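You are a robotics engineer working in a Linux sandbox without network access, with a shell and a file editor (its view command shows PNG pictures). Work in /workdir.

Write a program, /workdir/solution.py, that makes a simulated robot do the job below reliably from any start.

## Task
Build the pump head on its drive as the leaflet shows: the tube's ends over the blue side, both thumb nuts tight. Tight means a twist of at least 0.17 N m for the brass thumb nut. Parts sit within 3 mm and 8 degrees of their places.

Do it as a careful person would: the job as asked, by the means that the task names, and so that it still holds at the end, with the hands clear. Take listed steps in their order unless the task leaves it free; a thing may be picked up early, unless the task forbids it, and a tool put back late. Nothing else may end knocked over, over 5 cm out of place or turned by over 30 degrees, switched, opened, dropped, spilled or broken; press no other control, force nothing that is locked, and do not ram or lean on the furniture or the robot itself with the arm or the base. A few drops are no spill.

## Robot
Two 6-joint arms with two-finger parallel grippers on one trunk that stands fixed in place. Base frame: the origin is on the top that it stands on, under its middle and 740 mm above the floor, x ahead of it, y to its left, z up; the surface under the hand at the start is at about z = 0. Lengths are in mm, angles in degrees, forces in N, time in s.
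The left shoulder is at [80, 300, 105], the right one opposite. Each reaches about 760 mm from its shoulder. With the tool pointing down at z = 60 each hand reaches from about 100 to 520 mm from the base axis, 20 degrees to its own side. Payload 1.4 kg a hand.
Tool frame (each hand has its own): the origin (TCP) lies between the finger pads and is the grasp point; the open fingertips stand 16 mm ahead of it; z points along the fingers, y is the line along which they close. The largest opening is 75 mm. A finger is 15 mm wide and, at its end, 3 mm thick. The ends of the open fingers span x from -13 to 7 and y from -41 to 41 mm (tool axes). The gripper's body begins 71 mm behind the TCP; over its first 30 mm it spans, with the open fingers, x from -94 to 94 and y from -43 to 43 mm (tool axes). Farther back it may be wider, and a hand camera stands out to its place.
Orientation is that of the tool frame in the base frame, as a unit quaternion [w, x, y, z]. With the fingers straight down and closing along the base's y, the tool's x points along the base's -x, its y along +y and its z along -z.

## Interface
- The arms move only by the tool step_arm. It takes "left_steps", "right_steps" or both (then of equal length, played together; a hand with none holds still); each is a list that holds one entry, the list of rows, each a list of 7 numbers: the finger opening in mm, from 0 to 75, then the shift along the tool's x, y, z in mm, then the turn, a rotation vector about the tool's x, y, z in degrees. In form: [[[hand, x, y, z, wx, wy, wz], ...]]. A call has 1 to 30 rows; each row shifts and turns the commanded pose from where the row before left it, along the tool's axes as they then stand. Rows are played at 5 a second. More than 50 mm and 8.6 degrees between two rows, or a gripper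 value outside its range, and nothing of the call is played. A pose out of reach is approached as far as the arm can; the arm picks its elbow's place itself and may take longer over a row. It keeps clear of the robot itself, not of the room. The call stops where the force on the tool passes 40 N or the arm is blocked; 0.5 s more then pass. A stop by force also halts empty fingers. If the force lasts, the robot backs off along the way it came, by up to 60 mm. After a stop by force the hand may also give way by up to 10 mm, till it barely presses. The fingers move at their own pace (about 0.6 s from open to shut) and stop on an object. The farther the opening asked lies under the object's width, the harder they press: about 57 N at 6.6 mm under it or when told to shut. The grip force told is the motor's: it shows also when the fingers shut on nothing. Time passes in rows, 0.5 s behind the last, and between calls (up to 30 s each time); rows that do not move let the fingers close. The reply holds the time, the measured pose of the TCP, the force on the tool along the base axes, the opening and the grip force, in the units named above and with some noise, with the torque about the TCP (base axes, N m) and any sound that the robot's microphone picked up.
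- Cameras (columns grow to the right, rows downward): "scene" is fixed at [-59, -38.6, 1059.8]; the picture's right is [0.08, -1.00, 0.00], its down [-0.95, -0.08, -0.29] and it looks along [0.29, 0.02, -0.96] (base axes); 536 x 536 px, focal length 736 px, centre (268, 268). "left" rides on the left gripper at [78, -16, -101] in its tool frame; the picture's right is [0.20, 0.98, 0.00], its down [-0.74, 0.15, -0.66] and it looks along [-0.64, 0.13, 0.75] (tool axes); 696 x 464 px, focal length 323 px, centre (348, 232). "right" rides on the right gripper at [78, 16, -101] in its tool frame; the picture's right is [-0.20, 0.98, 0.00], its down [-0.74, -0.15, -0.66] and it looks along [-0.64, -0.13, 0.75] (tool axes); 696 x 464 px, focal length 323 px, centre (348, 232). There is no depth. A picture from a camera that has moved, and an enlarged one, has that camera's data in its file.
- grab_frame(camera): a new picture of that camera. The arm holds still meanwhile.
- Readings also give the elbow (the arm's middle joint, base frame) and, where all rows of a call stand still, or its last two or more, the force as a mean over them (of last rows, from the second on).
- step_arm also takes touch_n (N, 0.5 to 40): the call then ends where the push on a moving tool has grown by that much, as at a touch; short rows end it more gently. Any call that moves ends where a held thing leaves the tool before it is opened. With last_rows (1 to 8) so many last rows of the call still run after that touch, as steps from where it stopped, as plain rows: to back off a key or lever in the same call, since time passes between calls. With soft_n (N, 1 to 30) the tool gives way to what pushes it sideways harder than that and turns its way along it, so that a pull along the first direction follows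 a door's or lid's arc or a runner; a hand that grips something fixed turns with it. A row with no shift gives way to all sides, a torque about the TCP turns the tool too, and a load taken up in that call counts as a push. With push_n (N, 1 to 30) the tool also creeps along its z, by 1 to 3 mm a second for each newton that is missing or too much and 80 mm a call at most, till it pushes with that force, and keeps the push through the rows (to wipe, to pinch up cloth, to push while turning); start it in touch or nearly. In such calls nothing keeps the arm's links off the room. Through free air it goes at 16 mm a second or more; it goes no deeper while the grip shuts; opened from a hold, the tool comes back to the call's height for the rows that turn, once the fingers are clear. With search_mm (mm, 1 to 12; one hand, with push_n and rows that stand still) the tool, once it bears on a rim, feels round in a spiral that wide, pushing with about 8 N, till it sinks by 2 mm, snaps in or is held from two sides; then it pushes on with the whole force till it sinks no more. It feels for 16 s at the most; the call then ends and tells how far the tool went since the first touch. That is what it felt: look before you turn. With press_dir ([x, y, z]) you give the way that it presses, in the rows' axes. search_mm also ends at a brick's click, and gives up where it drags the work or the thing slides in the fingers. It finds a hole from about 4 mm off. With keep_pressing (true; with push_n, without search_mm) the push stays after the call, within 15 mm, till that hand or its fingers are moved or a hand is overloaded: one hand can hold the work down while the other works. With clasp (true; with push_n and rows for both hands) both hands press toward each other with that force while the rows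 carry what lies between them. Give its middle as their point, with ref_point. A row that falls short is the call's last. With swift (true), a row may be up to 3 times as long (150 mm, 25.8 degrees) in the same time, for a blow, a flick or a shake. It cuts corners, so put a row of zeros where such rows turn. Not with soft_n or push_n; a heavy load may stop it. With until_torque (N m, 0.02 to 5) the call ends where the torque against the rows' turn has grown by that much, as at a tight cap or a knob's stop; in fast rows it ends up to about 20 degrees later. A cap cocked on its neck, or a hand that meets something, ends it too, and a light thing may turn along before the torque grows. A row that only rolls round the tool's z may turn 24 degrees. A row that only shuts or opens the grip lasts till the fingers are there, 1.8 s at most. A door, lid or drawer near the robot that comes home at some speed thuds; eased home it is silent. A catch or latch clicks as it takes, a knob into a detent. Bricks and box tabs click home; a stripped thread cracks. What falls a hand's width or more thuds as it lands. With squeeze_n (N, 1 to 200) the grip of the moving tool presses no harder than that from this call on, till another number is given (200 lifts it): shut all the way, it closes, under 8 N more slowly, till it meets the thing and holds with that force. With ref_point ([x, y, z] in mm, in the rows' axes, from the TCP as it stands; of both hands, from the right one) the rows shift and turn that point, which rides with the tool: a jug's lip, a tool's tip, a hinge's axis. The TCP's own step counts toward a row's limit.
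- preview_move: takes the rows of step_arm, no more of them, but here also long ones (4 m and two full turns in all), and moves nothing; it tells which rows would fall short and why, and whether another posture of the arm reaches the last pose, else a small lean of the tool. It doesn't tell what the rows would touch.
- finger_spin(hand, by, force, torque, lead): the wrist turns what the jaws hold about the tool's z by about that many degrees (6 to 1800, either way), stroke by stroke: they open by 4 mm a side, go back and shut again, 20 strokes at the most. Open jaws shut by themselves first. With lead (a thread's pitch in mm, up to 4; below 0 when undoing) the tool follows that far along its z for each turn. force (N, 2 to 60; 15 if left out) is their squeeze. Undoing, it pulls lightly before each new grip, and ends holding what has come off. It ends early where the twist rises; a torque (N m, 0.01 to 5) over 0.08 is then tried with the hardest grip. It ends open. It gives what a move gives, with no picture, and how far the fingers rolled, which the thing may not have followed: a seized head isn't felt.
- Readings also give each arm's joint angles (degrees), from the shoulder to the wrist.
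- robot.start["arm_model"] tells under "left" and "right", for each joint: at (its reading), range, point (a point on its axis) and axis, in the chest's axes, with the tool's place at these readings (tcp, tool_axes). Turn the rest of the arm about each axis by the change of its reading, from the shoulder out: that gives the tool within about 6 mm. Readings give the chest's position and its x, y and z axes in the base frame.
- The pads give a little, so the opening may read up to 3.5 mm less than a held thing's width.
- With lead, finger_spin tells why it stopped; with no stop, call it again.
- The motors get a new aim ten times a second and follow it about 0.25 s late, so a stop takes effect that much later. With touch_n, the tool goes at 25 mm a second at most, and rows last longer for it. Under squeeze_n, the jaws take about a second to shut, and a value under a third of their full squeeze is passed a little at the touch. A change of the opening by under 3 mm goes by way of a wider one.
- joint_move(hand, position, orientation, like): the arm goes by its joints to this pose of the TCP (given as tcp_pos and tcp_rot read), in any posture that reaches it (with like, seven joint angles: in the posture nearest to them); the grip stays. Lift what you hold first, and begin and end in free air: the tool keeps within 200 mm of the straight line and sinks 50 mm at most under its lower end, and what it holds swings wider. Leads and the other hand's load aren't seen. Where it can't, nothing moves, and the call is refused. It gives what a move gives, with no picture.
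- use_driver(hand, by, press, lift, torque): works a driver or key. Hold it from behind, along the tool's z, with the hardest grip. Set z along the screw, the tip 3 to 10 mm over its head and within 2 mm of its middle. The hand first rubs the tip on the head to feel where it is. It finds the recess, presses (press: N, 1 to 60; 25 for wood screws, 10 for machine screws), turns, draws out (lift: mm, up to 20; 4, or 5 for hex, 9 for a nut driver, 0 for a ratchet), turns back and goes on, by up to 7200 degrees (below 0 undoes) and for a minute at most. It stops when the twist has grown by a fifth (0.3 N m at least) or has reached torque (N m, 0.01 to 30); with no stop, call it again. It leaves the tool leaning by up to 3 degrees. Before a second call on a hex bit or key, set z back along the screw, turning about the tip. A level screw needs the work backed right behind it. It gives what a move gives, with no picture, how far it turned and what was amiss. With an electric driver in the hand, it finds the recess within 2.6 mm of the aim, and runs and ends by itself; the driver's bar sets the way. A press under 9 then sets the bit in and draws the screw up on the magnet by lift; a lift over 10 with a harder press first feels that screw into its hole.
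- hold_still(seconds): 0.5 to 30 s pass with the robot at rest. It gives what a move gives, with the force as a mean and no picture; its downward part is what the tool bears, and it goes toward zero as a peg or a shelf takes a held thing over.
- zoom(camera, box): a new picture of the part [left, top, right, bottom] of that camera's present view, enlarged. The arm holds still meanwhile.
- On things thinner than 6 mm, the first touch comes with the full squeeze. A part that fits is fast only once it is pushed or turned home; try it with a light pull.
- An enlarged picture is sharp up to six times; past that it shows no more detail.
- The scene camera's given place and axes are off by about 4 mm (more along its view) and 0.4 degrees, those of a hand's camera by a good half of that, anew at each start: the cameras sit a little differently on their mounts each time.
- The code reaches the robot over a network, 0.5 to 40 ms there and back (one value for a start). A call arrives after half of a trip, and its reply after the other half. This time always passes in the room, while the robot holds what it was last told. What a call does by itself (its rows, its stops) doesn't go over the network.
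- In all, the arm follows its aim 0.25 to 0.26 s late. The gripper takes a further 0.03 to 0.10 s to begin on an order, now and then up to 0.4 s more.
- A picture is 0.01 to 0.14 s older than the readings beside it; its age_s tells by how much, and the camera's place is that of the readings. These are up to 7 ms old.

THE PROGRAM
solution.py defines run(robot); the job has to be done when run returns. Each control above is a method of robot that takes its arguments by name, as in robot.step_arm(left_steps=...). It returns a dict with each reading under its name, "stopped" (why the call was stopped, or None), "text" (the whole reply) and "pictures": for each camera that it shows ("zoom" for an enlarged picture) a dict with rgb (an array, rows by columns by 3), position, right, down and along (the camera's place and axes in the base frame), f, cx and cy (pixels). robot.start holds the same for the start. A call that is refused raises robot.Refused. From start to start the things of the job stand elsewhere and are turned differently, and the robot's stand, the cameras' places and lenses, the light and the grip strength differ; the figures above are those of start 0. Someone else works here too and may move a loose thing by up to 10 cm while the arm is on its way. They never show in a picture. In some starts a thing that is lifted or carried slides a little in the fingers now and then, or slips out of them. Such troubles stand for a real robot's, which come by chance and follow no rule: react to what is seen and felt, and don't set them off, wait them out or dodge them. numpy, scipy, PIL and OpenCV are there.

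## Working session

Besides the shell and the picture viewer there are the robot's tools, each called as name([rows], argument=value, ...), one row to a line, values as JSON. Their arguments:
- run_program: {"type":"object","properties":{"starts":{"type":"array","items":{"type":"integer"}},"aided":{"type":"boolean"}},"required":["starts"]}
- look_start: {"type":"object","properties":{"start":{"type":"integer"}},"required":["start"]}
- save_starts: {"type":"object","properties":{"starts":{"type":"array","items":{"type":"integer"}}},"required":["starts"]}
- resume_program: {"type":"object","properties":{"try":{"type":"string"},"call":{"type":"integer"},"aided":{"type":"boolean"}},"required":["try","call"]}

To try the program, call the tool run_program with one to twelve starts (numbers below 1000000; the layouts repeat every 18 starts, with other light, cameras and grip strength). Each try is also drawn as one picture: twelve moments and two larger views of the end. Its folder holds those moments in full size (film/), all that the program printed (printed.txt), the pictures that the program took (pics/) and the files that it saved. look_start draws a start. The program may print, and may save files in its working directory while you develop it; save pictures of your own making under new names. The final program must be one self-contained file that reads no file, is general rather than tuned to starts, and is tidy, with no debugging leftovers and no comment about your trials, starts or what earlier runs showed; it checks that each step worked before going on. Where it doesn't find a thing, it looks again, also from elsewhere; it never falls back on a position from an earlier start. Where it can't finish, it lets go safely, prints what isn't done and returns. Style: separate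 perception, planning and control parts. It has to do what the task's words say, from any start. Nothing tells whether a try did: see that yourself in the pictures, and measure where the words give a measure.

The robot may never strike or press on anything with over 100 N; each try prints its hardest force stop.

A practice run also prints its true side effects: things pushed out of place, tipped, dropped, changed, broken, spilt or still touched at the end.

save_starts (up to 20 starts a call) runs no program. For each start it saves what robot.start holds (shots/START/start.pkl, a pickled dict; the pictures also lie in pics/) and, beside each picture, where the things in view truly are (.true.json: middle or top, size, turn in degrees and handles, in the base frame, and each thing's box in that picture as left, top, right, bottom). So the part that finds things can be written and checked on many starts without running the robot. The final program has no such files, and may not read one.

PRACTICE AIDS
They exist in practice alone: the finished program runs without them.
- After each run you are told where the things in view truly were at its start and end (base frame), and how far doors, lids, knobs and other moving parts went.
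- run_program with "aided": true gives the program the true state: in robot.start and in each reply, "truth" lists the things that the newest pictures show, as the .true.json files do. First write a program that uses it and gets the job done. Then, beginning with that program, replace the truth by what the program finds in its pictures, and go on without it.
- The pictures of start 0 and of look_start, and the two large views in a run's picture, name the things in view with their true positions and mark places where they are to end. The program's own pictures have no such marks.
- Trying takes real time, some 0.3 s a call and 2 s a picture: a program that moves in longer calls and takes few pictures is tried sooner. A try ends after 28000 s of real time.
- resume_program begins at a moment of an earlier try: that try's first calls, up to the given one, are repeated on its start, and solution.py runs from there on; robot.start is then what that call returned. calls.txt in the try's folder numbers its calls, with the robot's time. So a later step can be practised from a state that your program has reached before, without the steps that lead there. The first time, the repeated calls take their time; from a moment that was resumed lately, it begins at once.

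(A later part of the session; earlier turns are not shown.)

```bash
cd /workdir && cat src/f_camera.py src/g_space.py src/h_plan.py
```

```text
# ---------------------------------------------------------------- perception: cameras

class Camera:
    """Takes whole or enlarged pictures, with the table's grey balanced to the same grey in each."""

    DOUBT, TILES = 0.5, 3

    def __init__(self, robot, name):
        self.robot, self.name = robot, name
        self.lens = View(robot.start["pictures"][name], doubt=self.DOUBT)
        self.balance = 128.0 / table_colour(self.lens)

    @property
    def frame(self):
        return self.lens.frame

    def lens_at(self, frame):
        """A view that tells where points would show with the camera at that pose."""
        view = copy.copy(self.lens)
        view.frame = frame
        return view

    def whole(self):
        return View(self.robot.grab_frame(camera=self.name)["pictures"][self.name], self.balance, self.frame, self.DOUBT)

    def enlarged(self, middle, width):
        size = self.lens.size
        half = np.clip(width, size[0] / 6, size[0]) * size / size[0] / 2
        middle = np.clip(middle, half, size - half)
        box = np.clip([*(middle - half), *(middle + half)], 0, [*size, *size]).tolist()
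        return View(self.robot.zoom(camera=self.name, box=box)["pictures"]["zoom"], self.balance, self.frame, self.DOUBT)

    def mosaic(self):
        """The whole picture, put together from enlarged ones that are all made equally bright."""
        whole, times = self.whole(), self.TILES
        (w, h), centre = whole.size, whole.centre * times
        rgb = cv2.resize(whole.rgb, None, fx=times, fy=times)
        for corner in np.ndindex(times, times):
            tile = self.enlarged((np.array(corner) + 0.5) * whole.size / times, w / times + 2)
            scale, (x, y) = whole.f * times / tile.f, corner * whole.size
            warp = np.column_stack([np.eye(2) * scale, centre - 0.5 - (tile.centre - 0.5) * scale - [x, y]])
            sharp = cv2.warpAffine(tile.rgb, warp, (w, h), flags=cv2.INTER_CUBIC, borderMode=cv2.BORDER_REPLICATE)
            rgb[y:y + h, x:x + w] = sharp * np.median((rgb[y:y + h, x:x + w].sum(-1) + 1) / (np.abs(sharp.sum(-1)) + 1))
        return View(dict(rgb=rgb, f=whole.f * times, cx=centre[0], cy=centre[1]), frame=self.frame, doubt=self.DOUBT)

    def close_up(self, points, border):
        """A picture enlarged to hold the points, with so many millimetres around them."""
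        pixels = np.clip(self.lens_at(self.frame).project(points), 0, self.lens.size)
        extent = np.ptp(pixels, axis=0) + 2 * border * self.lens.f / np.linalg.norm(points.mean(0) - self.frame[:3, 3])
        return self.enlarged((pixels.min(0) + pixels.max(0)) / 2, (extent / self.lens.size).max() * self.lens.size[0])


class HandCamera(Camera):
    """A camera on a hand. Its mount is measured against the open fingertips."""

    DOUBT, TILES = 2.5, 2

    def __init__(self, robot, arm):
        super().__init__(robot, arm.hand)
        self.arm = arm
        self.mount = inv(arm.tool) @ self.lens.frame
        self.mount_score = 0.0

    @property
    def frame(self):
        return self.arm.tool @ self.mount

    def calibrate(self):
        tool = self.arm.tool
        view = self.close_up(apply(tool, block((-22, 7), (-44, 44), (-5, 16))), 12)
        fit = match(view, FINGERTIPS, variants(tool, view, depths=range(-9, 10, 3)), 9, [4, 4, 4, 0.2, 0.2, 0.2])
        if fit.score > max(self.mount_score, 0.6):
            self.mount, self.mount_score = inv(fit.frame) @ view.frame, fit.score
        return self.mount_score > 0.85


def table_colour(view):
    """The commonest colour among the lighter parts of the table in a view."""
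    pixels = view.project(table_grid((0, 480), (-450, 450), 6.0, 0.0))
    colours = view.sample(pixels[view.contains(pixels, 2)]) + 1
    shades = np.log(colours[colours.sum(1) > 0.55 * np.percentile(colours.sum(1), 80)])
    tints = shades - shades.mean(1, keepdims=True)
    weights = np.ones(len(tints))
    for width in (0.1, 0.05, 0.03, 0.03):
        weights = np.exp(-(((tints - np.average(tints, 0, weights)) / width) ** 2).sum(1) / 2) + 1e-12
    return np.exp(np.average(shades, 0, weights))


# ---------------------------------------------------------------- planning: free space and paths

MAST = Solid([cylinder(52, 0, 40), cylinder(46, 40, 95),
              np.vstack([around(24, 80), around(30, 650, (-170, 0))])])
ARM_BASES = Solid([cylinder(50, 0, 165, (65, y)) for y in (-300, 300)])


@functools.lru_cache(maxsize=None)
def hand_cloud(opening, side):
    """Points on the hand in tool axes, closer together toward the fingertips."""
    fingers = [finger_pieces(s, opening) for s in (1, -1)]
    return np.vstack([Solid([f[0] for f in fingers]).cloud(4.0), Solid([f[1] for f in fingers]).cloud(8.0),
                      Solid(hand_solid(opening).pieces[2:4] + hand_solid(opening).pieces[6:]
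                            + [block((66, 94), (-16 * side - 14, -16 * side + 14), (-118, -86))]).cloud(16.0)])


def arm_solid(kinematics, joints):
    tool, points, _ = kinematics.chain(joints)
    around_joint = block((-45, 45), (-45, 45), (-45, 45))
    links = [np.vstack([a + around_joint, b + around_joint]) for a, b in zip(points[1:4], points[2:5])]
    return Solid(links + [apply(tool, block((-98, 94), (-64, 64), (-170, -50))), apply(tool, block((-52, 7), (-58, 58), (-50, 16)))])


@functools.lru_cache(maxsize=None)
def fence(low, high):
    """Walls that keep the hands between two values of y."""
    return Solid([block((-600, 1200), ys, (0, 900)) for ys in ((low - 500, low), (high, high + 500))])


def eased(kinematics, tool, margin=3.0, radius=0.0):
    """A tool pose leaned outward just enough to come within reach, and raised by what a load of that radius dips."""
    tips = apply(tool, [0, 0, 16])
    axis = np.cross(unit([*(tips[:2] - kinematics.base), 0]), UP)
    for lean in range(70):
        leaned = shifted(turned(tool, axis * lean, tips), UP * radius * math.sin(math.radians(lean)))
        if kinematics.margin(kinematics.inverse(leaned)) >= margin:
            return leaned
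    return tool


class Space:
    """What one arm must keep clear of: the table, the robot, and the solids given with their poses."""

    def __init__(self, kinematics, obstacles):
        self.kinematics = kinematics
        self.obstacles = [(solid, inv(frame)) for solid, frame in obstacles] + [(MAST, np.eye(4)), (ARM_BASES, np.eye(4))]

    def wrist_cloud(self, frames):
        """The wrist motor, which stands out from the hand in the plane of the arm."""
        wrist = frames[:, :3, :3] @ self.kinematics.wrist + frames[:, :3, 3]
        across = unit(np.cross(UP, wrist - [*self.kinematics.base, 0]))
        out = unit(np.cross(frames[:, :3, 2], across))
        axes = np.stack([out, across, np.cross(out, across)], 1)
        return wrist[:, None] + block((30, 65, 100), (-32, 0, 32), (-32, 32)) @ axes

    def points(self, frames, opening, load=None):
        frames = np.reshape(frames, (-1, 4, 4))
        cloud = hand_cloud(round(opening), self.kinematics.side)
        cloud = cloud if load is None else np.vstack([cloud, load])
        points = cloud @ frames[:, :3, :3].transpose(0, 2, 1) + frames[:, None, :3, 3]
        return np.concatenate([points, self.wrist_cloud(frames)], 1)

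    def clearance(self, frames, opening, load=None):
        """For each tool pose, the least distance of the hand (and the load's points) from anything."""
        points = self.points(frames, opening, load)
        gaps = [solid.distance(apply(back, points)).min(-1) for solid, back in self.obstacles]
        return np.min(gaps + [points[..., 2].min(1)], 0)

    def crowding(self, frame, opening, rise, floor):
        """A cost for coming down onto a tool pose, which grows with everything that the hand passes closely."""
        points = self.points([shifted(frame, UP * z) for z in (0, rise / 2, rise)], opening).reshape(-1, 3)
        gaps = np.concatenate([solid.gaps(apply(back, points), 14.0) for solid, back in self.obstacles]
                              + [[min(points[:, 2].min() - floor, 14.0)]])
        return ((14 - gaps) ** 3 / 1000).sum() + 10 * np.maximum(0.5 - gaps, 0).max()

    def hidden(self, points, eye):
        """The share of the points that the obstacles hide from the eye."""
        return screened(points, eye, [(solid, inv(back), -1.0) for solid, back in self.obstacles]).mean()

    def room(self, points, reach):
        """How far each point is from the nearest obstacle."""
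        return np.min([solid.distance(apply(back, points), reach) for solid, back in self.obstacles], 0)

    def route(self, start, goal, opening, load=None, wanted=25.0):
        """Joint angles along a way from start to goal, over cruising postures where the straight way is too tight."""
        def cruise(joints, lift):
            return np.array([joints[0], lift, 82 - lift * 0.75, 80, 90, joints[5]])

        def raised(joints, by):
            return np.minimum(joints + [0, -by * 0.3, -by * 0.7, by * 0.4, 0, 0], np.maximum(joints, self.top))

        ends = self.clearance([self.kinematics.forward(q) for q in (start, goal)], opening, load)
        options = [[]] + [[raised(start, by), raised(goal, by)] for by in (10, 20)]
        for lift in (0, -25):
            a, b = cruise(start, lift), cruise(goal, lift)
            options += [[a], [b], [a, b], [raised(start, 12), a, b, raised(goal, 12)]]
        best = None
        for stops in options:
            path = self.joined([start, *stops, goal])
            frames = np.array([self.kinematics.forward(q) for q in path])
            run = np.concatenate([[0], np.cumsum(np.linalg.norm(np.diff(frames[:, :3, 3], axis=0), axis=1))])
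            needed = np.minimum(wanted, np.minimum(ends[0] + 0.3 * run, ends[1] + 0.3 * (run[-1] - run)) - 3)
            lack = (needed - self.clearance(frames, opening, load)).max()
            if best is None or lack < best[0]:
                best = lack, [start, *stops, goal]
            if lack <= 0:
                break
        return best

    @property
    def top(self):
        return self.kinematics.limits[:, 1] - 3

    @staticmethod
    def joined(stops, step=3.0):
        legs = [np.linspace(a, b, int(np.abs(b - a).max() / step) + 2)[1:] for a, b in zip(stops, stops[1:])]
        return np.vstack([stops[0], *legs])


# ---------------------------------------------------------------- planning: grasps and seats

class Grip:
    """How a kind of part is held: its width between the fingers, and tool poses in its frame, each with a cost.

    A part with a drop is let go that far over its seat, where the fingers would otherwise meet something.
    """

    def __init__(self, width, grasps, costs, drop=0.0):
        self.width, self.grasps, self.costs, self.drop = width, np.array(grasps), np.array(costs), drop
        self.opening, self.let_go = min(width + 14, 75.0), width + 8


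ALL_ROUND = [((0, 0), heading) for heading in range(0, 360, 10)]
TRACK_WALL = [(around(38.5, 0, start=angle, end=angle, count=1)[0, :2], angle + side)
              for angle in range(40, 141, 10) for side in (-90, 90)]


def grip_from_above(width, tips, spots=ALL_ROUND, lean_cost=0.1, drop=0.0):
    """Grasps at spots, each a place and a heading, with the fingertips so high on the part."""
    grasps, costs = [], []
    for (place, heading), lean in itertools.product(spots, (0, 5, -5, 10, -10, 15, 20, 25, 30)):
        turn = tool_down(heading, lean)
        dip = min((turn @ [x, 0, 4])[2] for x in (-4.5, 7))
        grasps.append(pose(np.array([*place, tips - dip]) - turn @ [0, 0, 12], turn))
        costs.append(lean_cost * abs(lean))
    return Grip(width, grasps, costs, drop)


def grip_lying(width, height):
    """Grasps across a round part that lies with its x down, leaning toward its top as far as the table allows."""
    turns = [tool_down(0, 65), tool_down(0, 70), tool_down(180, -55), tool_down(180, -62)]
    return Grip(width, [pose(UP * height - turn @ [1, 0, 12], turn) for turn in turns], [0, 1, 0, 1])


GRIPS = {ROTOR: grip_from_above(50, 1.5), ROLLER: grip_from_above(19, 4.0), DISC: grip_from_above(50, 1.2),
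         TRACK: grip_from_above(12, 25.0, TRACK_WALL, drop=8.0), COVER: grip_from_above(20, 10.0),
         NUT: grip_from_above(24.5, 4.5, lean_cost=0.2)}
LYING_GRIPS = {ROLLER: grip_lying(19, 8.0), NUT: grip_lying(24.5, 9.5)}
TWIST = grip_from_above(24.5, 6.0, ALL_ROUND[:1], lean_cost=0.2)


def grip_for(part):
    return LYING_GRIPS[part.model] if part.lying and part.model in LYING_GRIPS else GRIPS[part.model]


def reach_cost(kinematics, tools, rise):
    """A cost for working at tool poses and so far above them: infinite out of reach, small well inside it."""
    joints = kinematics.inverse(tools)
    margin = np.minimum(kinematics.margin(joints), kinematics.margin(kinematics.inverse(shifted(tools, UP * rise))))
    cost = np.maximum(9 - margin, 0) ** 2 / 25 + np.abs(joints[..., 5]) / 200
    return np.where(margin > 2.0, cost, np.inf)


class Seat:
    """Where a part belongs on the thing that carries it; the entry is how far above that it first touches."""

    def __init__(self, model, carrier, offset, entry):
        self.model, self.carrier, self.offset, self.entry = model, carrier, offset, entry
        self.turns = np.arange(0, 360, model.period or 15)

    def frame(self, turn=0.0):
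        return self.carrier.frame @ pose(self.offset, yaw=turn)

    def tools(self, grasps):
        """The tool's pose for each of the grasps and each of the seat's turns."""
        return np.array([self.frame(turn) @ grasps for turn in self.turns]).swapaxes(0, 1)

    def costs(self, kinematics, tools):
        return reach_cost(kinematics, tools, self.entry + 6)

    def entered(self, place):
        """Whether a part that is so placed in the seat's frame has got past the first touch."""
        return place[2, 3] < self.entry - 2.5

    def holds(self, frame):
        """Whether a part at that pose sits in the seat."""
        place = inv(self.frame()) @ frame
        turned_by = abs(wrap(yaw_of(place), self.model.period)) if self.model.period > 20 else 0
        return np.hypot(*place[:2, 3]) < 2.5 and place[2, 3] < 2.2 and tilt_of(place) < 5 and turned_by < 8


class Thread(Seat):
    """A nut's seat. Its turns run clockwise, and a turn is the better the longer a stroke can go on from it."""

    STEP, STROKE = 7.5, 20

    def __init__(self, carrier, stud):
        super().__init__(NUT, carrier, (*stud, DECK + 39), 7)
        self.turns = np.arange(0, -360, -self.STEP)

    def entered(self, place):
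        return place[2, 3] < self.entry - 0.8 and np.hypot(*place[:2, 3]) < 1.3

    def centres(self, frame):
        place = inv(self.frame()) @ frame
        return np.hypot(*place[:2, 3]) < 3 and place[2, 3] < self.entry + 2 and tilt_of(place) < 12

    def costs(self, kinematics, tools):
        costs = super().costs(kinematics, tools)
        ahead = np.array([np.roll(costs, -i, 1) for i in range(self.STROKE + 1)])
        within = np.logical_and.accumulate(ahead < np.inf)
        steps = within.sum(0) - 1
        strain = np.where(within, ahead, 0).sum(0) / np.maximum(steps, 1)
        return np.where(steps >= 6, costs + strain + 120 / np.maximum(steps, 1) - 120 / self.STROKE, np.inf)


class Spot(Seat):
    """A free place on the table. A part that is held at too steep a lean is left there to tip upright."""

    def __init__(self, model, place):
        super().__init__(model, Thing(None, pose(place)), (0, 0, 0), 10)
        self.turns = np.arange(0, 360, 15)

    def tools(self, grasps):
        middle, limited = UP * self.model.height / 2, []
        for grasp in grasps:
            lean = math.degrees(math.atan2(-grasp[2, 0], -grasp[2, 2]))
            excess = lean - np.clip(lean, -25, 36)
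            dip = self.model.radius * abs(math.sin(math.radians(excess))) - middle[2] * (1 - math.cos(math.radians(excess)))
            limited.append(shifted(turned(grasp, grasp[:3, 1] * excess, middle), UP * dip))
        return super().tools(np.array(limited))


class Planner:
    """Chooses how one arm takes a part, and how it then brings it to its seat."""

    def __init__(self, space, eye, part, grip):
        self.space, self.kinematics, self.eye = space, space.kinematics, eye
        self.part, self.grip = part, grip

    def pick_cost(self, tool):
        part = self.part
        seen = apply(part.frame, part.model.cloud[::3])
        hidden = self.space.hidden(seen, apply(shifted(tool, UP * 30), self.eye))
        return self.space.crowding(tool, self.grip.opening, 40, part.corners[:, 2].min()) + 12 * hidden

    def seat_cost(self, tool, seat):
        return self.space.crowding(shifted(tool, UP * self.grip.drop), self.grip.let_go, max(seat.entry + 8, 20), 0.0)

    def choose(self, seat, near=None):
        """The cheapest grasp as (cost, grasp); near is a tool pose that it should stay close to."""
        picks, places = self.part.frame @ self.grip.grasps, seat.tools(self.grip.grasps)
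        costs = (self.grip.costs + reach_cost(self.kinematics, picks, 15))[:, None] + seat.costs(self.kinematics, places)
        if near is not None:
            costs += np.linalg.norm(picks[:, :3, :3] - near[:3, :3], axis=(1, 2))[:, None] * 2
        at_pick, at_seat, best = {}, {}, (np.inf, None)
        for i, j in zip(*np.unravel_index(np.argsort(costs, None), costs.shape)):
            least = min(at_pick.values(), default=0), min(at_seat.values(), default=0)
            if costs[i, j] + (sum(least) if len(at_pick) > 12 else 0) >= best[0]:
                break
            if i not in at_pick:
                at_pick[i] = self.pick_cost(picks[i])
            if costs[i, j] + at_pick[i] + least[1] < best[0]:
                key = tuple(np.round(places[i, j, :3].ravel() * ([8, 8, 8, 0.3] * 3)))
                if key not in at_seat:
                    at_seat[key] = self.seat_cost(places[i, j], seat)
                best = min(best, (costs[i, j] + at_pick[i] + at_seat[key], self.grip.grasps[i]), key=first)
        return best

    def turn_for(self, seat, grasp):
        """The number of the best of the seat's turns for a grasp, with its cost."""
        tools = seat.tools(grasp[None])
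        costs = [cost + self.seat_cost(tool, seat) if cost < np.inf else cost
                 for tool, cost in zip(tools[0], seat.costs(self.kinematics, tools)[0])]
        return int(np.argmin(costs)), min(costs)

    def onward_costs(self, spot, seat):
        """For each turn in which the part may be left on a spot, a cost for reaching it there and then its seat."""
        grasps = self.grip.grasps
        later = self.grip.costs + seat.costs(self.kinematics, seat.tools(grasps)).min(1)
        return (reach_cost(self.kinematics, spot.tools(grasps), 15) + later[:, None]).min(0)

    def stroke(self, thread, start, step=Thread.STEP):
        """Tool poses from a start clockwise round a stud, as far as the arm reaches and the hand is free."""
        tools = np.array([turned(start, UP * -step * i, thread.frame()[:3, 3]) for i in range(thread.STROKE + 1)])
        free = self.kinematics.margin(self.kinematics.inverse(tools)) > 1.0
        free &= self.space.clearance(shifted(tools, UP * 5), self.grip.opening) > 2.0
        return tools[:max(np.logical_and.accumulate(free).sum(), 3)]

    def twisting_grasp(self, thread):
        """The tool's pose in a thread's frame from which the best stroke begins, as (cost, grasp)."""
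        options = [(*self.turn_for(thread, grasp), cost, grasp) for grasp, cost in zip(TWIST.grasps, TWIST.costs)]
        turn, cost, extra, grasp = min(options, key=lambda option: option[1] + option[2])
        return cost + extra, pose(yaw=thread.turns[turn]) @ grasp


def free_spots(space, model, bases, clutter, count=3):
    """Places on the table with room for a part, handy for the arms that stand at the bases, the best first."""
    grid = table_grid((20, 480), (-420, 421), 15.0, 3.0).reshape(-1, 3)
    room = space.room(grid, model.radius + 60)
    if len(clutter):
        room = np.minimum(room, KDTree(clutter[:, :2]).query(grid[:, :2])[0])
    merit = np.where(room > model.radius + 4, np.minimum(room - model.radius, 45), -np.inf) - np.abs(grid[:, 1]) / 20
    for base in bases:
        merit -= 10 * ((np.linalg.norm(grid[:, :2] - base, axis=1) - 300) / 110) ** 4
    spots = []
    while len(spots) < count and merit.max() > -np.inf:
        place = grid[merit.argmax()]
        spots.append(Spot(model, place * [1, 1, 0]))
        merit[np.linalg.norm(grid - place, axis=1) < 70] = -np.inf
    return spots


# ---------------------------------------------------------------- planning: where to look

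LOOKOUTS = [np.array([swing, *shape, 90.0, roll]) for swing in (-10, 15, 40, 65, 90)
            for shape in ((0, 95, 85), (20, 68, 85)) for roll in (-105, -55, 0, 55, 105)]


class Search:
    """Keeps count of how likely each part of the table is to hold what is missing."""

    def __init__(self, hints):
        self.points = table_grid((-20, 540), (-560, 561), 20.0, 15.0).reshape(-1, 3)
        self.chance = 1.0 + sum((300 * np.exp(-((self.points - hint)[:, :2] ** 2).sum(1) / 2 / 80 ** 2) for hint in hints),
                                np.zeros(len(self.points)))
        self.looks = []

    def sight(self, view, screens):
        """Which points a view shows well, and from another side than the earlier looks did."""
        shown = in_sight(view, self.points, 0.1 * view.f) & ~screened(self.points, view.eye, screens, 18.0)
        for frame, seen in self.looks:
            if np.abs(frame - view.frame).max() < 30:
                shown &= ~seen
        return shown

    def gain(self, view, screens):
        return self.chance[self.sight(view, screens)].sum()

    def note(self, view, screens):
        seen = self.sight(view, screens)
        self.looks.append((view.frame, seen))
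        self.chance[seen] *= 0.15
```

```bash
cd /workdir && cat src/k_arm.py src/z_job.py
```

```text
# ---------------------------------------------------------------- control: one arm

class Setback(Exception):
    """A step did not work; the job looks again and tries anew."""


class Arm:
    """Moves one arm to true tool poses, making up for the friction and the bias of its joints."""

    FRICTION = np.array([0.25, 0.7, 0.7, 0.35, 0.35, 0.3])
    SIDES = np.array([1, 1, 1, -1, 1, 1])
    TRIMMING = [0, 1, 3, 5]

    def __init__(self, robot, hand):
        self.robot, self.hand = robot, hand
        model = robot.start["arm_model"][hand], np.array(robot.start["chest position"])
        self.as_read, self.kinematics = Kinematics(*model), Kinematics(*model)
        self.opening = 75.0
        self.read(robot.start)
        self.aim = self.joints
        self.lag, self.way = np.zeros(6), np.zeros(6)

    def read(self, reply):
        w, *xyz = reply[self.hand + "_tcp_rot"]
        joints = self.as_read.inverse(pose(reply[self.hand + "_tcp_pos"], Rotation.from_quat([*xyz, w]).as_matrix()))
        told = np.delete(reply[self.hand + "_joint angles"], 2)
        self.joints = joints if np.abs(joints - told).max() < 1.0 else told
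        self.width = reply[self.hand + "_grip_width"]
        self.reply = reply
        if reply["stopped"]:
            self.aim = self.joints
        return reply["stopped"]

    @property
    def tool(self):
        return self.kinematics.forward(self.joints)

    @property
    def screen(self):
        return hand_solid(round(self.width)), self.tool, 1.2

    def correct(self, true_tool):
        """Changes the bias so that the present readings mean this pose."""
        for _ in range(3):
            miss = np.concatenate([true_tool[:3, 3] - self.tool[:3, 3], rotvec(true_tool @ inv(self.tool))])
            slope = self.kinematics.jacobian(self.joints)
            self.kinematics.bias = self.kinematics.bias + np.linalg.solve(slope.T @ slope + 0.01 * np.eye(6), slope.T @ miss)

    def posture(self, tool):
        joints = self.kinematics.inverse(tool)
        if self.kinematics.margin(joints) < -2.0:
            raise Setback("a pose is out of reach")
        return joints

    def play(self, postures, openings=None, **options):
        """Plays one row for each posture; gives why the arm stopped early, or None."""
        postures = np.clip(postures, *(self.as_read.limits + [0.3, -0.3]).T)
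        openings = [self.opening] * len(postures) if openings is None else openings
        for start in range(0, len(postures), 30):
            rows = []
            for joints, self.opening in zip(postures[start:start + 30], openings[start:]):
                step = inv(self.as_read.forward(self.aim)) @ self.as_read.forward(joints)
                rows.append([float(v) for v in (self.opening, *step[:3, 3], *rotvec(step))])
                self.aim = joints
            if self.read(self.robot.step_arm(**{self.hand + "_steps": [rows]}, **options)):
                return self.reply["stopped"]
        return None

    def rows_through(self, stops, shift=40.0, turn=8.0):
        """Postures along straight lines in joint space, with the tool at most so far apart."""
        rows = []
        for a, b in zip(stops, stops[1:]):
            probe = [self.as_read.forward(q) for q in np.linspace(a, b, 13)]
            steps = [inv(p) @ q for p, q in zip(probe, probe[1:])]
            longest = max(max(np.linalg.norm(s[:3, 3]) / shift, np.linalg.norm(rotvec(s)) / turn) for s in steps)
            rows += list(np.linspace(a, b, math.ceil(12 * longest + 1e-6) + 1)[1:])
        return rows

    def jump(self, joints):
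        """Goes by the joints to a posture, which also makes the commanded pose known again."""
        self.aim = np.clip(joints, *(self.as_read.limits + [1.0, -1.0]).T)
        frame = self.as_read.forward(self.aim)
        x, y, z, w = Rotation.from_matrix(frame[:3, :3]).as_quat().tolist()
        try:
            self.read(self.robot.joint_move(hand=self.hand, position=frame[:3, 3].tolist(), orientation=[w, x, y, z],
                                            like=np.insert(self.aim, 2, 0).tolist()))
        except self.robot.Refused as refusal:
            self.aim = self.joints
            raise Setback(f"the {self.hand} arm cannot go there: {refusal}") from None

    def follow(self, stops):
        """Goes through free air along postures."""
        rows = self.rows_through([self.aim, *stops])
        self.way = np.zeros(6)
        if self.play(rows + rows[-1:]):
            raise Setback(f"the {self.hand} arm was stopped on its way: {self.reply['stopped']}")
        if np.abs(self.joints - stops[-1]).max() > 4.0:
            self.jump(stops[-1])

    def grip(self, opening, **options):
        return self.play([self.aim] * 2, [opening] * 2, **options)

    def line_to(self, goal, step):
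        """Rows that take the tool straight from its aim to a pose, leading by the lag."""
        start = self.kinematics.forward(self.aim - self.lag)
        shift, turn = goal[:3, 3] - start[:3, 3], rotvec(goal @ inv(start))
        count = math.ceil(max(np.linalg.norm(shift) / step, np.linalg.norm(turn) / 4.0) + 1e-6)
        frames = [shifted(turned(start, turn * s, start[:3, 3]), shift * s) for s in np.arange(1, count + 1) / count]
        return [self.posture(eased(self.kinematics, frame, margin=-1.0)) + self.lag for frame in frames]

    def slide(self, goal, step=4.0, **options):
        rows = self.line_to(goal, step)
        self.way = np.zeros(6)
        return self.play(rows + rows[-1:], **options)

    def relax(self):
        """Takes back the command to where the arm is, so that it presses no more."""
        self.lag, self.way = np.zeros(6), np.zeros(6)
        rows = self.rows_through([self.aim, self.joints])
        self.play(rows + rows[-1:])

    def approach(self, aim, chosen):
        """Backs the chosen joints off and brings them to an aim, each always from the same side."""
        before = aim - chosen * self.way * (2 * self.FRICTION + 0.3)
        if self.play(self.rows_through([self.aim, before], 15.0, 5.0) + [before, (before + aim) / 2, aim, aim]):
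            raise Setback(f"the {self.hand} arm met something: {self.reply['stopped']}")

    def settle(self, goal, tolerance, tries, point=(0, 0, 16), radius=0.0):
        """Brings a point of the tool onto its goal, and trims each way of missing it with one joint alone."""
        target = self.posture(goal)
        if not self.way.any() or np.abs(self.joints - target).max() > 1.2:
            self.lag, self.way = (self.lag if self.way.any() else self.SIDES * self.FRICTION), self.SIDES
            self.approach(target + self.lag, np.ones(6))
        for _ in range(tries):
            slope = self.kinematics.jacobian(self.joints)
            slope[:3] += np.radians(np.cross(slope[3:].T, self.tool[:3, :3] @ point)).T
            slope = slope[np.ix_([0, 1, 2, 5], self.TRIMMING)]
            miss = [*(apply(goal, point) - apply(self.tool, point)), rotvec(goal @ inv(self.tool))[2]]
            change = np.linalg.solve(slope, miss)
            wrong = np.abs(change) * np.linalg.norm(slope * [[1], [1], [0.25], [math.radians(radius)]], axis=0) > tolerance
            if not wrong.any():
                break
            chosen, step = np.zeros(6), np.zeros(6)
            chosen[self.TRIMMING], step[self.TRIMMING] = wrong, change * wrong
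            self.approach(self.aim + 0.8 * step, chosen)
        self.lag = self.aim - self.joints

    def dip(self, depth):
        """Lowers the tool by the shoulder alone, so that the other joints stay exactly as they are."""
        step = np.eye(6)[1] * depth / -self.kinematics.jacobian(self.joints)[2, 1]
        start = np.where(step, self.joints + self.FRICTION, self.aim)
        self.lag = start - self.joints
        return self.play([start + step * share for share in (0.2, 0.4, 0.6, 0.8, 1, 1)])


# ---------------------------------------------------------------- control: the job

class Job:
    """Builds the pump head in the leaflet's order, and tries each step anew after a setback."""

    ATTEMPTS, LOOKS, DETOUR = 7, 16, 8.0

    def __init__(self, robot):
        self.bench = Bench()
        self.scene = Camera(robot, "scene")
        self.workers = left, right = [Worker(robot, hand, self.bench) for hand in HANDS]
        left.other, right.other = right, left

    # -- finding things

    def screens(self, worker=None, joints=None):
        """The robot as the scene camera sees it, or as a worker's camera does from a posture."""
        screens = [(MAST, np.eye(4), 0.0), (ARM_BASES, np.eye(4), 0.0)]
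        screens += [(arm_solid(w.arm.kinematics, w.arm.joints), np.eye(4), -15.0) for w in self.workers if w is not worker]
        return screens + ([(hand_solid(75), worker.arm.kinematics.forward(joints), 2.0)] if worker else [])

    def lookouts(self):
        """Each way of looking at the table, as a worker (none for the scene camera), a posture and a view."""
        yield None, None, self.scene.lens
        for worker in self.workers:
            space = worker.space(other_at=worker.PARKED)
            for joints in LOOKOUTS:
                tool = worker.arm.kinematics.forward(joints)
                if space.clearance(tool, 75)[0] > 25:
                    yield worker, joints, worker.camera.lens_at(tool @ worker.camera.mount)

    def search(self, models, looks):
        """Looks over the table, each time from where most is left to see, till all things of these kinds are known."""
        search = Search([thing.middle for thing in self.bench.lost if thing.model in models])
        for _ in range(looks):
            if all(len(self.bench.all(model)) >= count for model, count in models.items()):
                return
            things = [thing.screen for thing in self.bench.things if thing.model in (DRIVE, LEAFLET)]
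            worker, joints, _ = max(self.lookouts(), key=lambda way: search.gain(way[2], self.screens(*way[:2]) + things))
            if worker:
                worker.other.park()
                worker.travel(joints, 75.0)
                if not worker.camera.mount_score:
                    worker.camera.calibrate()
            view, screens = (worker.camera if worker else self.scene).mosaic(), self.screens(worker, worker and worker.arm.joints)
            for thing in scan(view, self.bench.things, screens, self.bench.shunned):
                self.bench.add(thing)
            search.note(view, screens + things)

    def find(self, model):
        """The loose things of a kind, looked for if none is known."""
        if not self.bench.loose(model):
            self.search({model: len(self.bench.all(model)) + 1}, self.LOOKS)
        if not self.bench.loose(model):
            raise Setback(f"no {model.name} can be found")
        return self.bench.loose(model)

    # -- choosing

    def spots(self, part, workers):
        clutter = TableMap(self.scene.whole(), self.screens() + [part.screen]).clutter()
        space = workers[0].space(part, other_at=Worker.PARKED)
        return free_spots(space, part.model, [worker.arm.kinematics.base for worker in workers], clutter)

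    def detours(self, part, seat):
        """Ways of bringing a part to its seat by a free spot, as (cost, worker, part, spot)."""
        for taker, builder in itertools.product(self.workers, repeat=2):
            if reach_cost(taker.arm.kinematics, part.frame @ grip_for(part).grasps, 15).min() == np.inf:
                continue
            if seat.costs(builder.arm.kinematics, seat.tools(GRIPS[part.model].grasps)).min() == np.inf:
                continue
            for spot in self.spots(part, (taker, builder)):
                onward = builder.planner(Thing(part.model, spot.frame()), part).onward_costs(spot, seat)
                spot.turns = spot.turns[onward < onward.min() + 1.0]
                cost, grasp = taker.planner(part).choose(spot) if len(spot.turns) else (np.inf, None)
                if grasp is not None:
                    turn = spot.turns[taker.planner(part).turn_for(spot, grasp)[0]]
                    cost += builder.planner(Thing(part.model, spot.frame(turn)), part).choose(seat)[0]
                    yield cost + self.DETOUR, taker, part, spot

    def plan(self, seat):
        """The cheapest next move toward filling a seat, as a worker, a part and where it is to go."""
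        parts = self.find(seat.model)
        plans = [(worker.planner(part).choose(seat)[0], worker, part, seat)
                 for part in parts if not part.lying for worker in self.workers]
        if min(map(first, plans), default=np.inf) > 2 * self.DETOUR:
            plans += [plan for part in parts for plan in self.detours(part, seat)]
        cost, *plan = min(plans, key=first, default=[np.inf])
        if cost == np.inf:
            raise Setback(f"the {seat.model.name} is out of reach")
        return plan

    # -- doing

    def call(self, worker):
        worker.other.park()
        if worker.drive_bias is None:
            worker.meet_drive()
        worker.arm.kinematics.bias = worker.drive_bias

    def fetch(self, seat):
        """Gets a part for the seat into a hand that can put it there; gives that worker."""
        for _ in range(4):
            worker, part, place = self.plan(seat)
            self.call(worker)
            worker.pick(part, place)
            if place is seat:
                return worker
            worker.put_down(place)
        raise Setback(f"the {seat.model.name} cannot be brought to its seat")

    def mount(self, seat):
        self.fetch(seat).insert(seat)

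    def fasten(self, thread):
        nuts = [nut for nut in self.bench.all(NUT) if nut.mounted and thread.centres(nut.frame)]
        if not nuts:
            worker = self.fetch(thread)
            nuts = [worker.held]
            worker.start_nut(thread)
        worker = min(self.workers, key=lambda worker: worker.planner(nuts[0]).twisting_grasp(thread)[0])
        self.call(worker)
        worker.tighten(nuts[0], thread)

    def recover(self):
        """Frees the hands after a setback."""
        for worker in self.workers:
            worker.get_clear()
        for worker in self.workers:
            if worker.held is not None:
                grasp, planner = inv(worker.hold), worker.planner(worker.held)
                worker.put_down(min(self.spots(worker.held, [worker]), key=lambda spot: planner.turn_for(spot, grasp)[1]))

    def steps(self):
        """The leaflet's steps, each as a name, an action and a seat."""
        drive = self.bench.drive
        yield "rotor", self.mount, Seat(ROTOR, drive, (0, 0, DECK), 8)
        rotor = self.bench.all(ROTOR)[0]
        for pin in PINS:
            yield "rollers", self.mount, Seat(ROLLER, rotor, (*pin, 8), 23)
        yield "disc", self.mount, Seat(DISC, rotor, (0, 0, 24), 7)
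        yield "track", self.mount, Seat(TRACK, drive, (0, 0, DECK), 46)
        yield "cover", self.mount, Seat(COVER, drive, (0, 0, DECK + 34), 12)
        for stud in STUDS:
            yield "nuts", self.fasten, Thread(drive, stud)

    def insist(self, action, *arguments):
        """Does an action, and after a setback frees the hands and does it again."""
        for attempt in range(self.ATTEMPTS):
            try:
                if attempt:
                    self.recover()
                    self.find(DRIVE)
                return action(*arguments)
            except Setback as setback:
                trouble = setback
        raise trouble

    def survey(self):
        for worker in self.workers:
            worker.arm.jump(worker.PARKED)
        self.search({LEAFLET: 1, **{model: clue.count for model, clue in CLUES.items()}}, 7)
        self.find(DRIVE)

    def withdraw(self):
        for worker in self.workers:
            worker.park()

    def run(self):
        name = "survey"
        try:
            self.insist(self.survey)
            for name, action, seat in self.steps():
                self.insist(action, seat)
        except Setback as setback:
            print(f"Not done: {name} and all after it, because {setback}.")
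            self.recover()
        self.insist(self.withdraw)


def run(robot):
    Job(robot).run()
```

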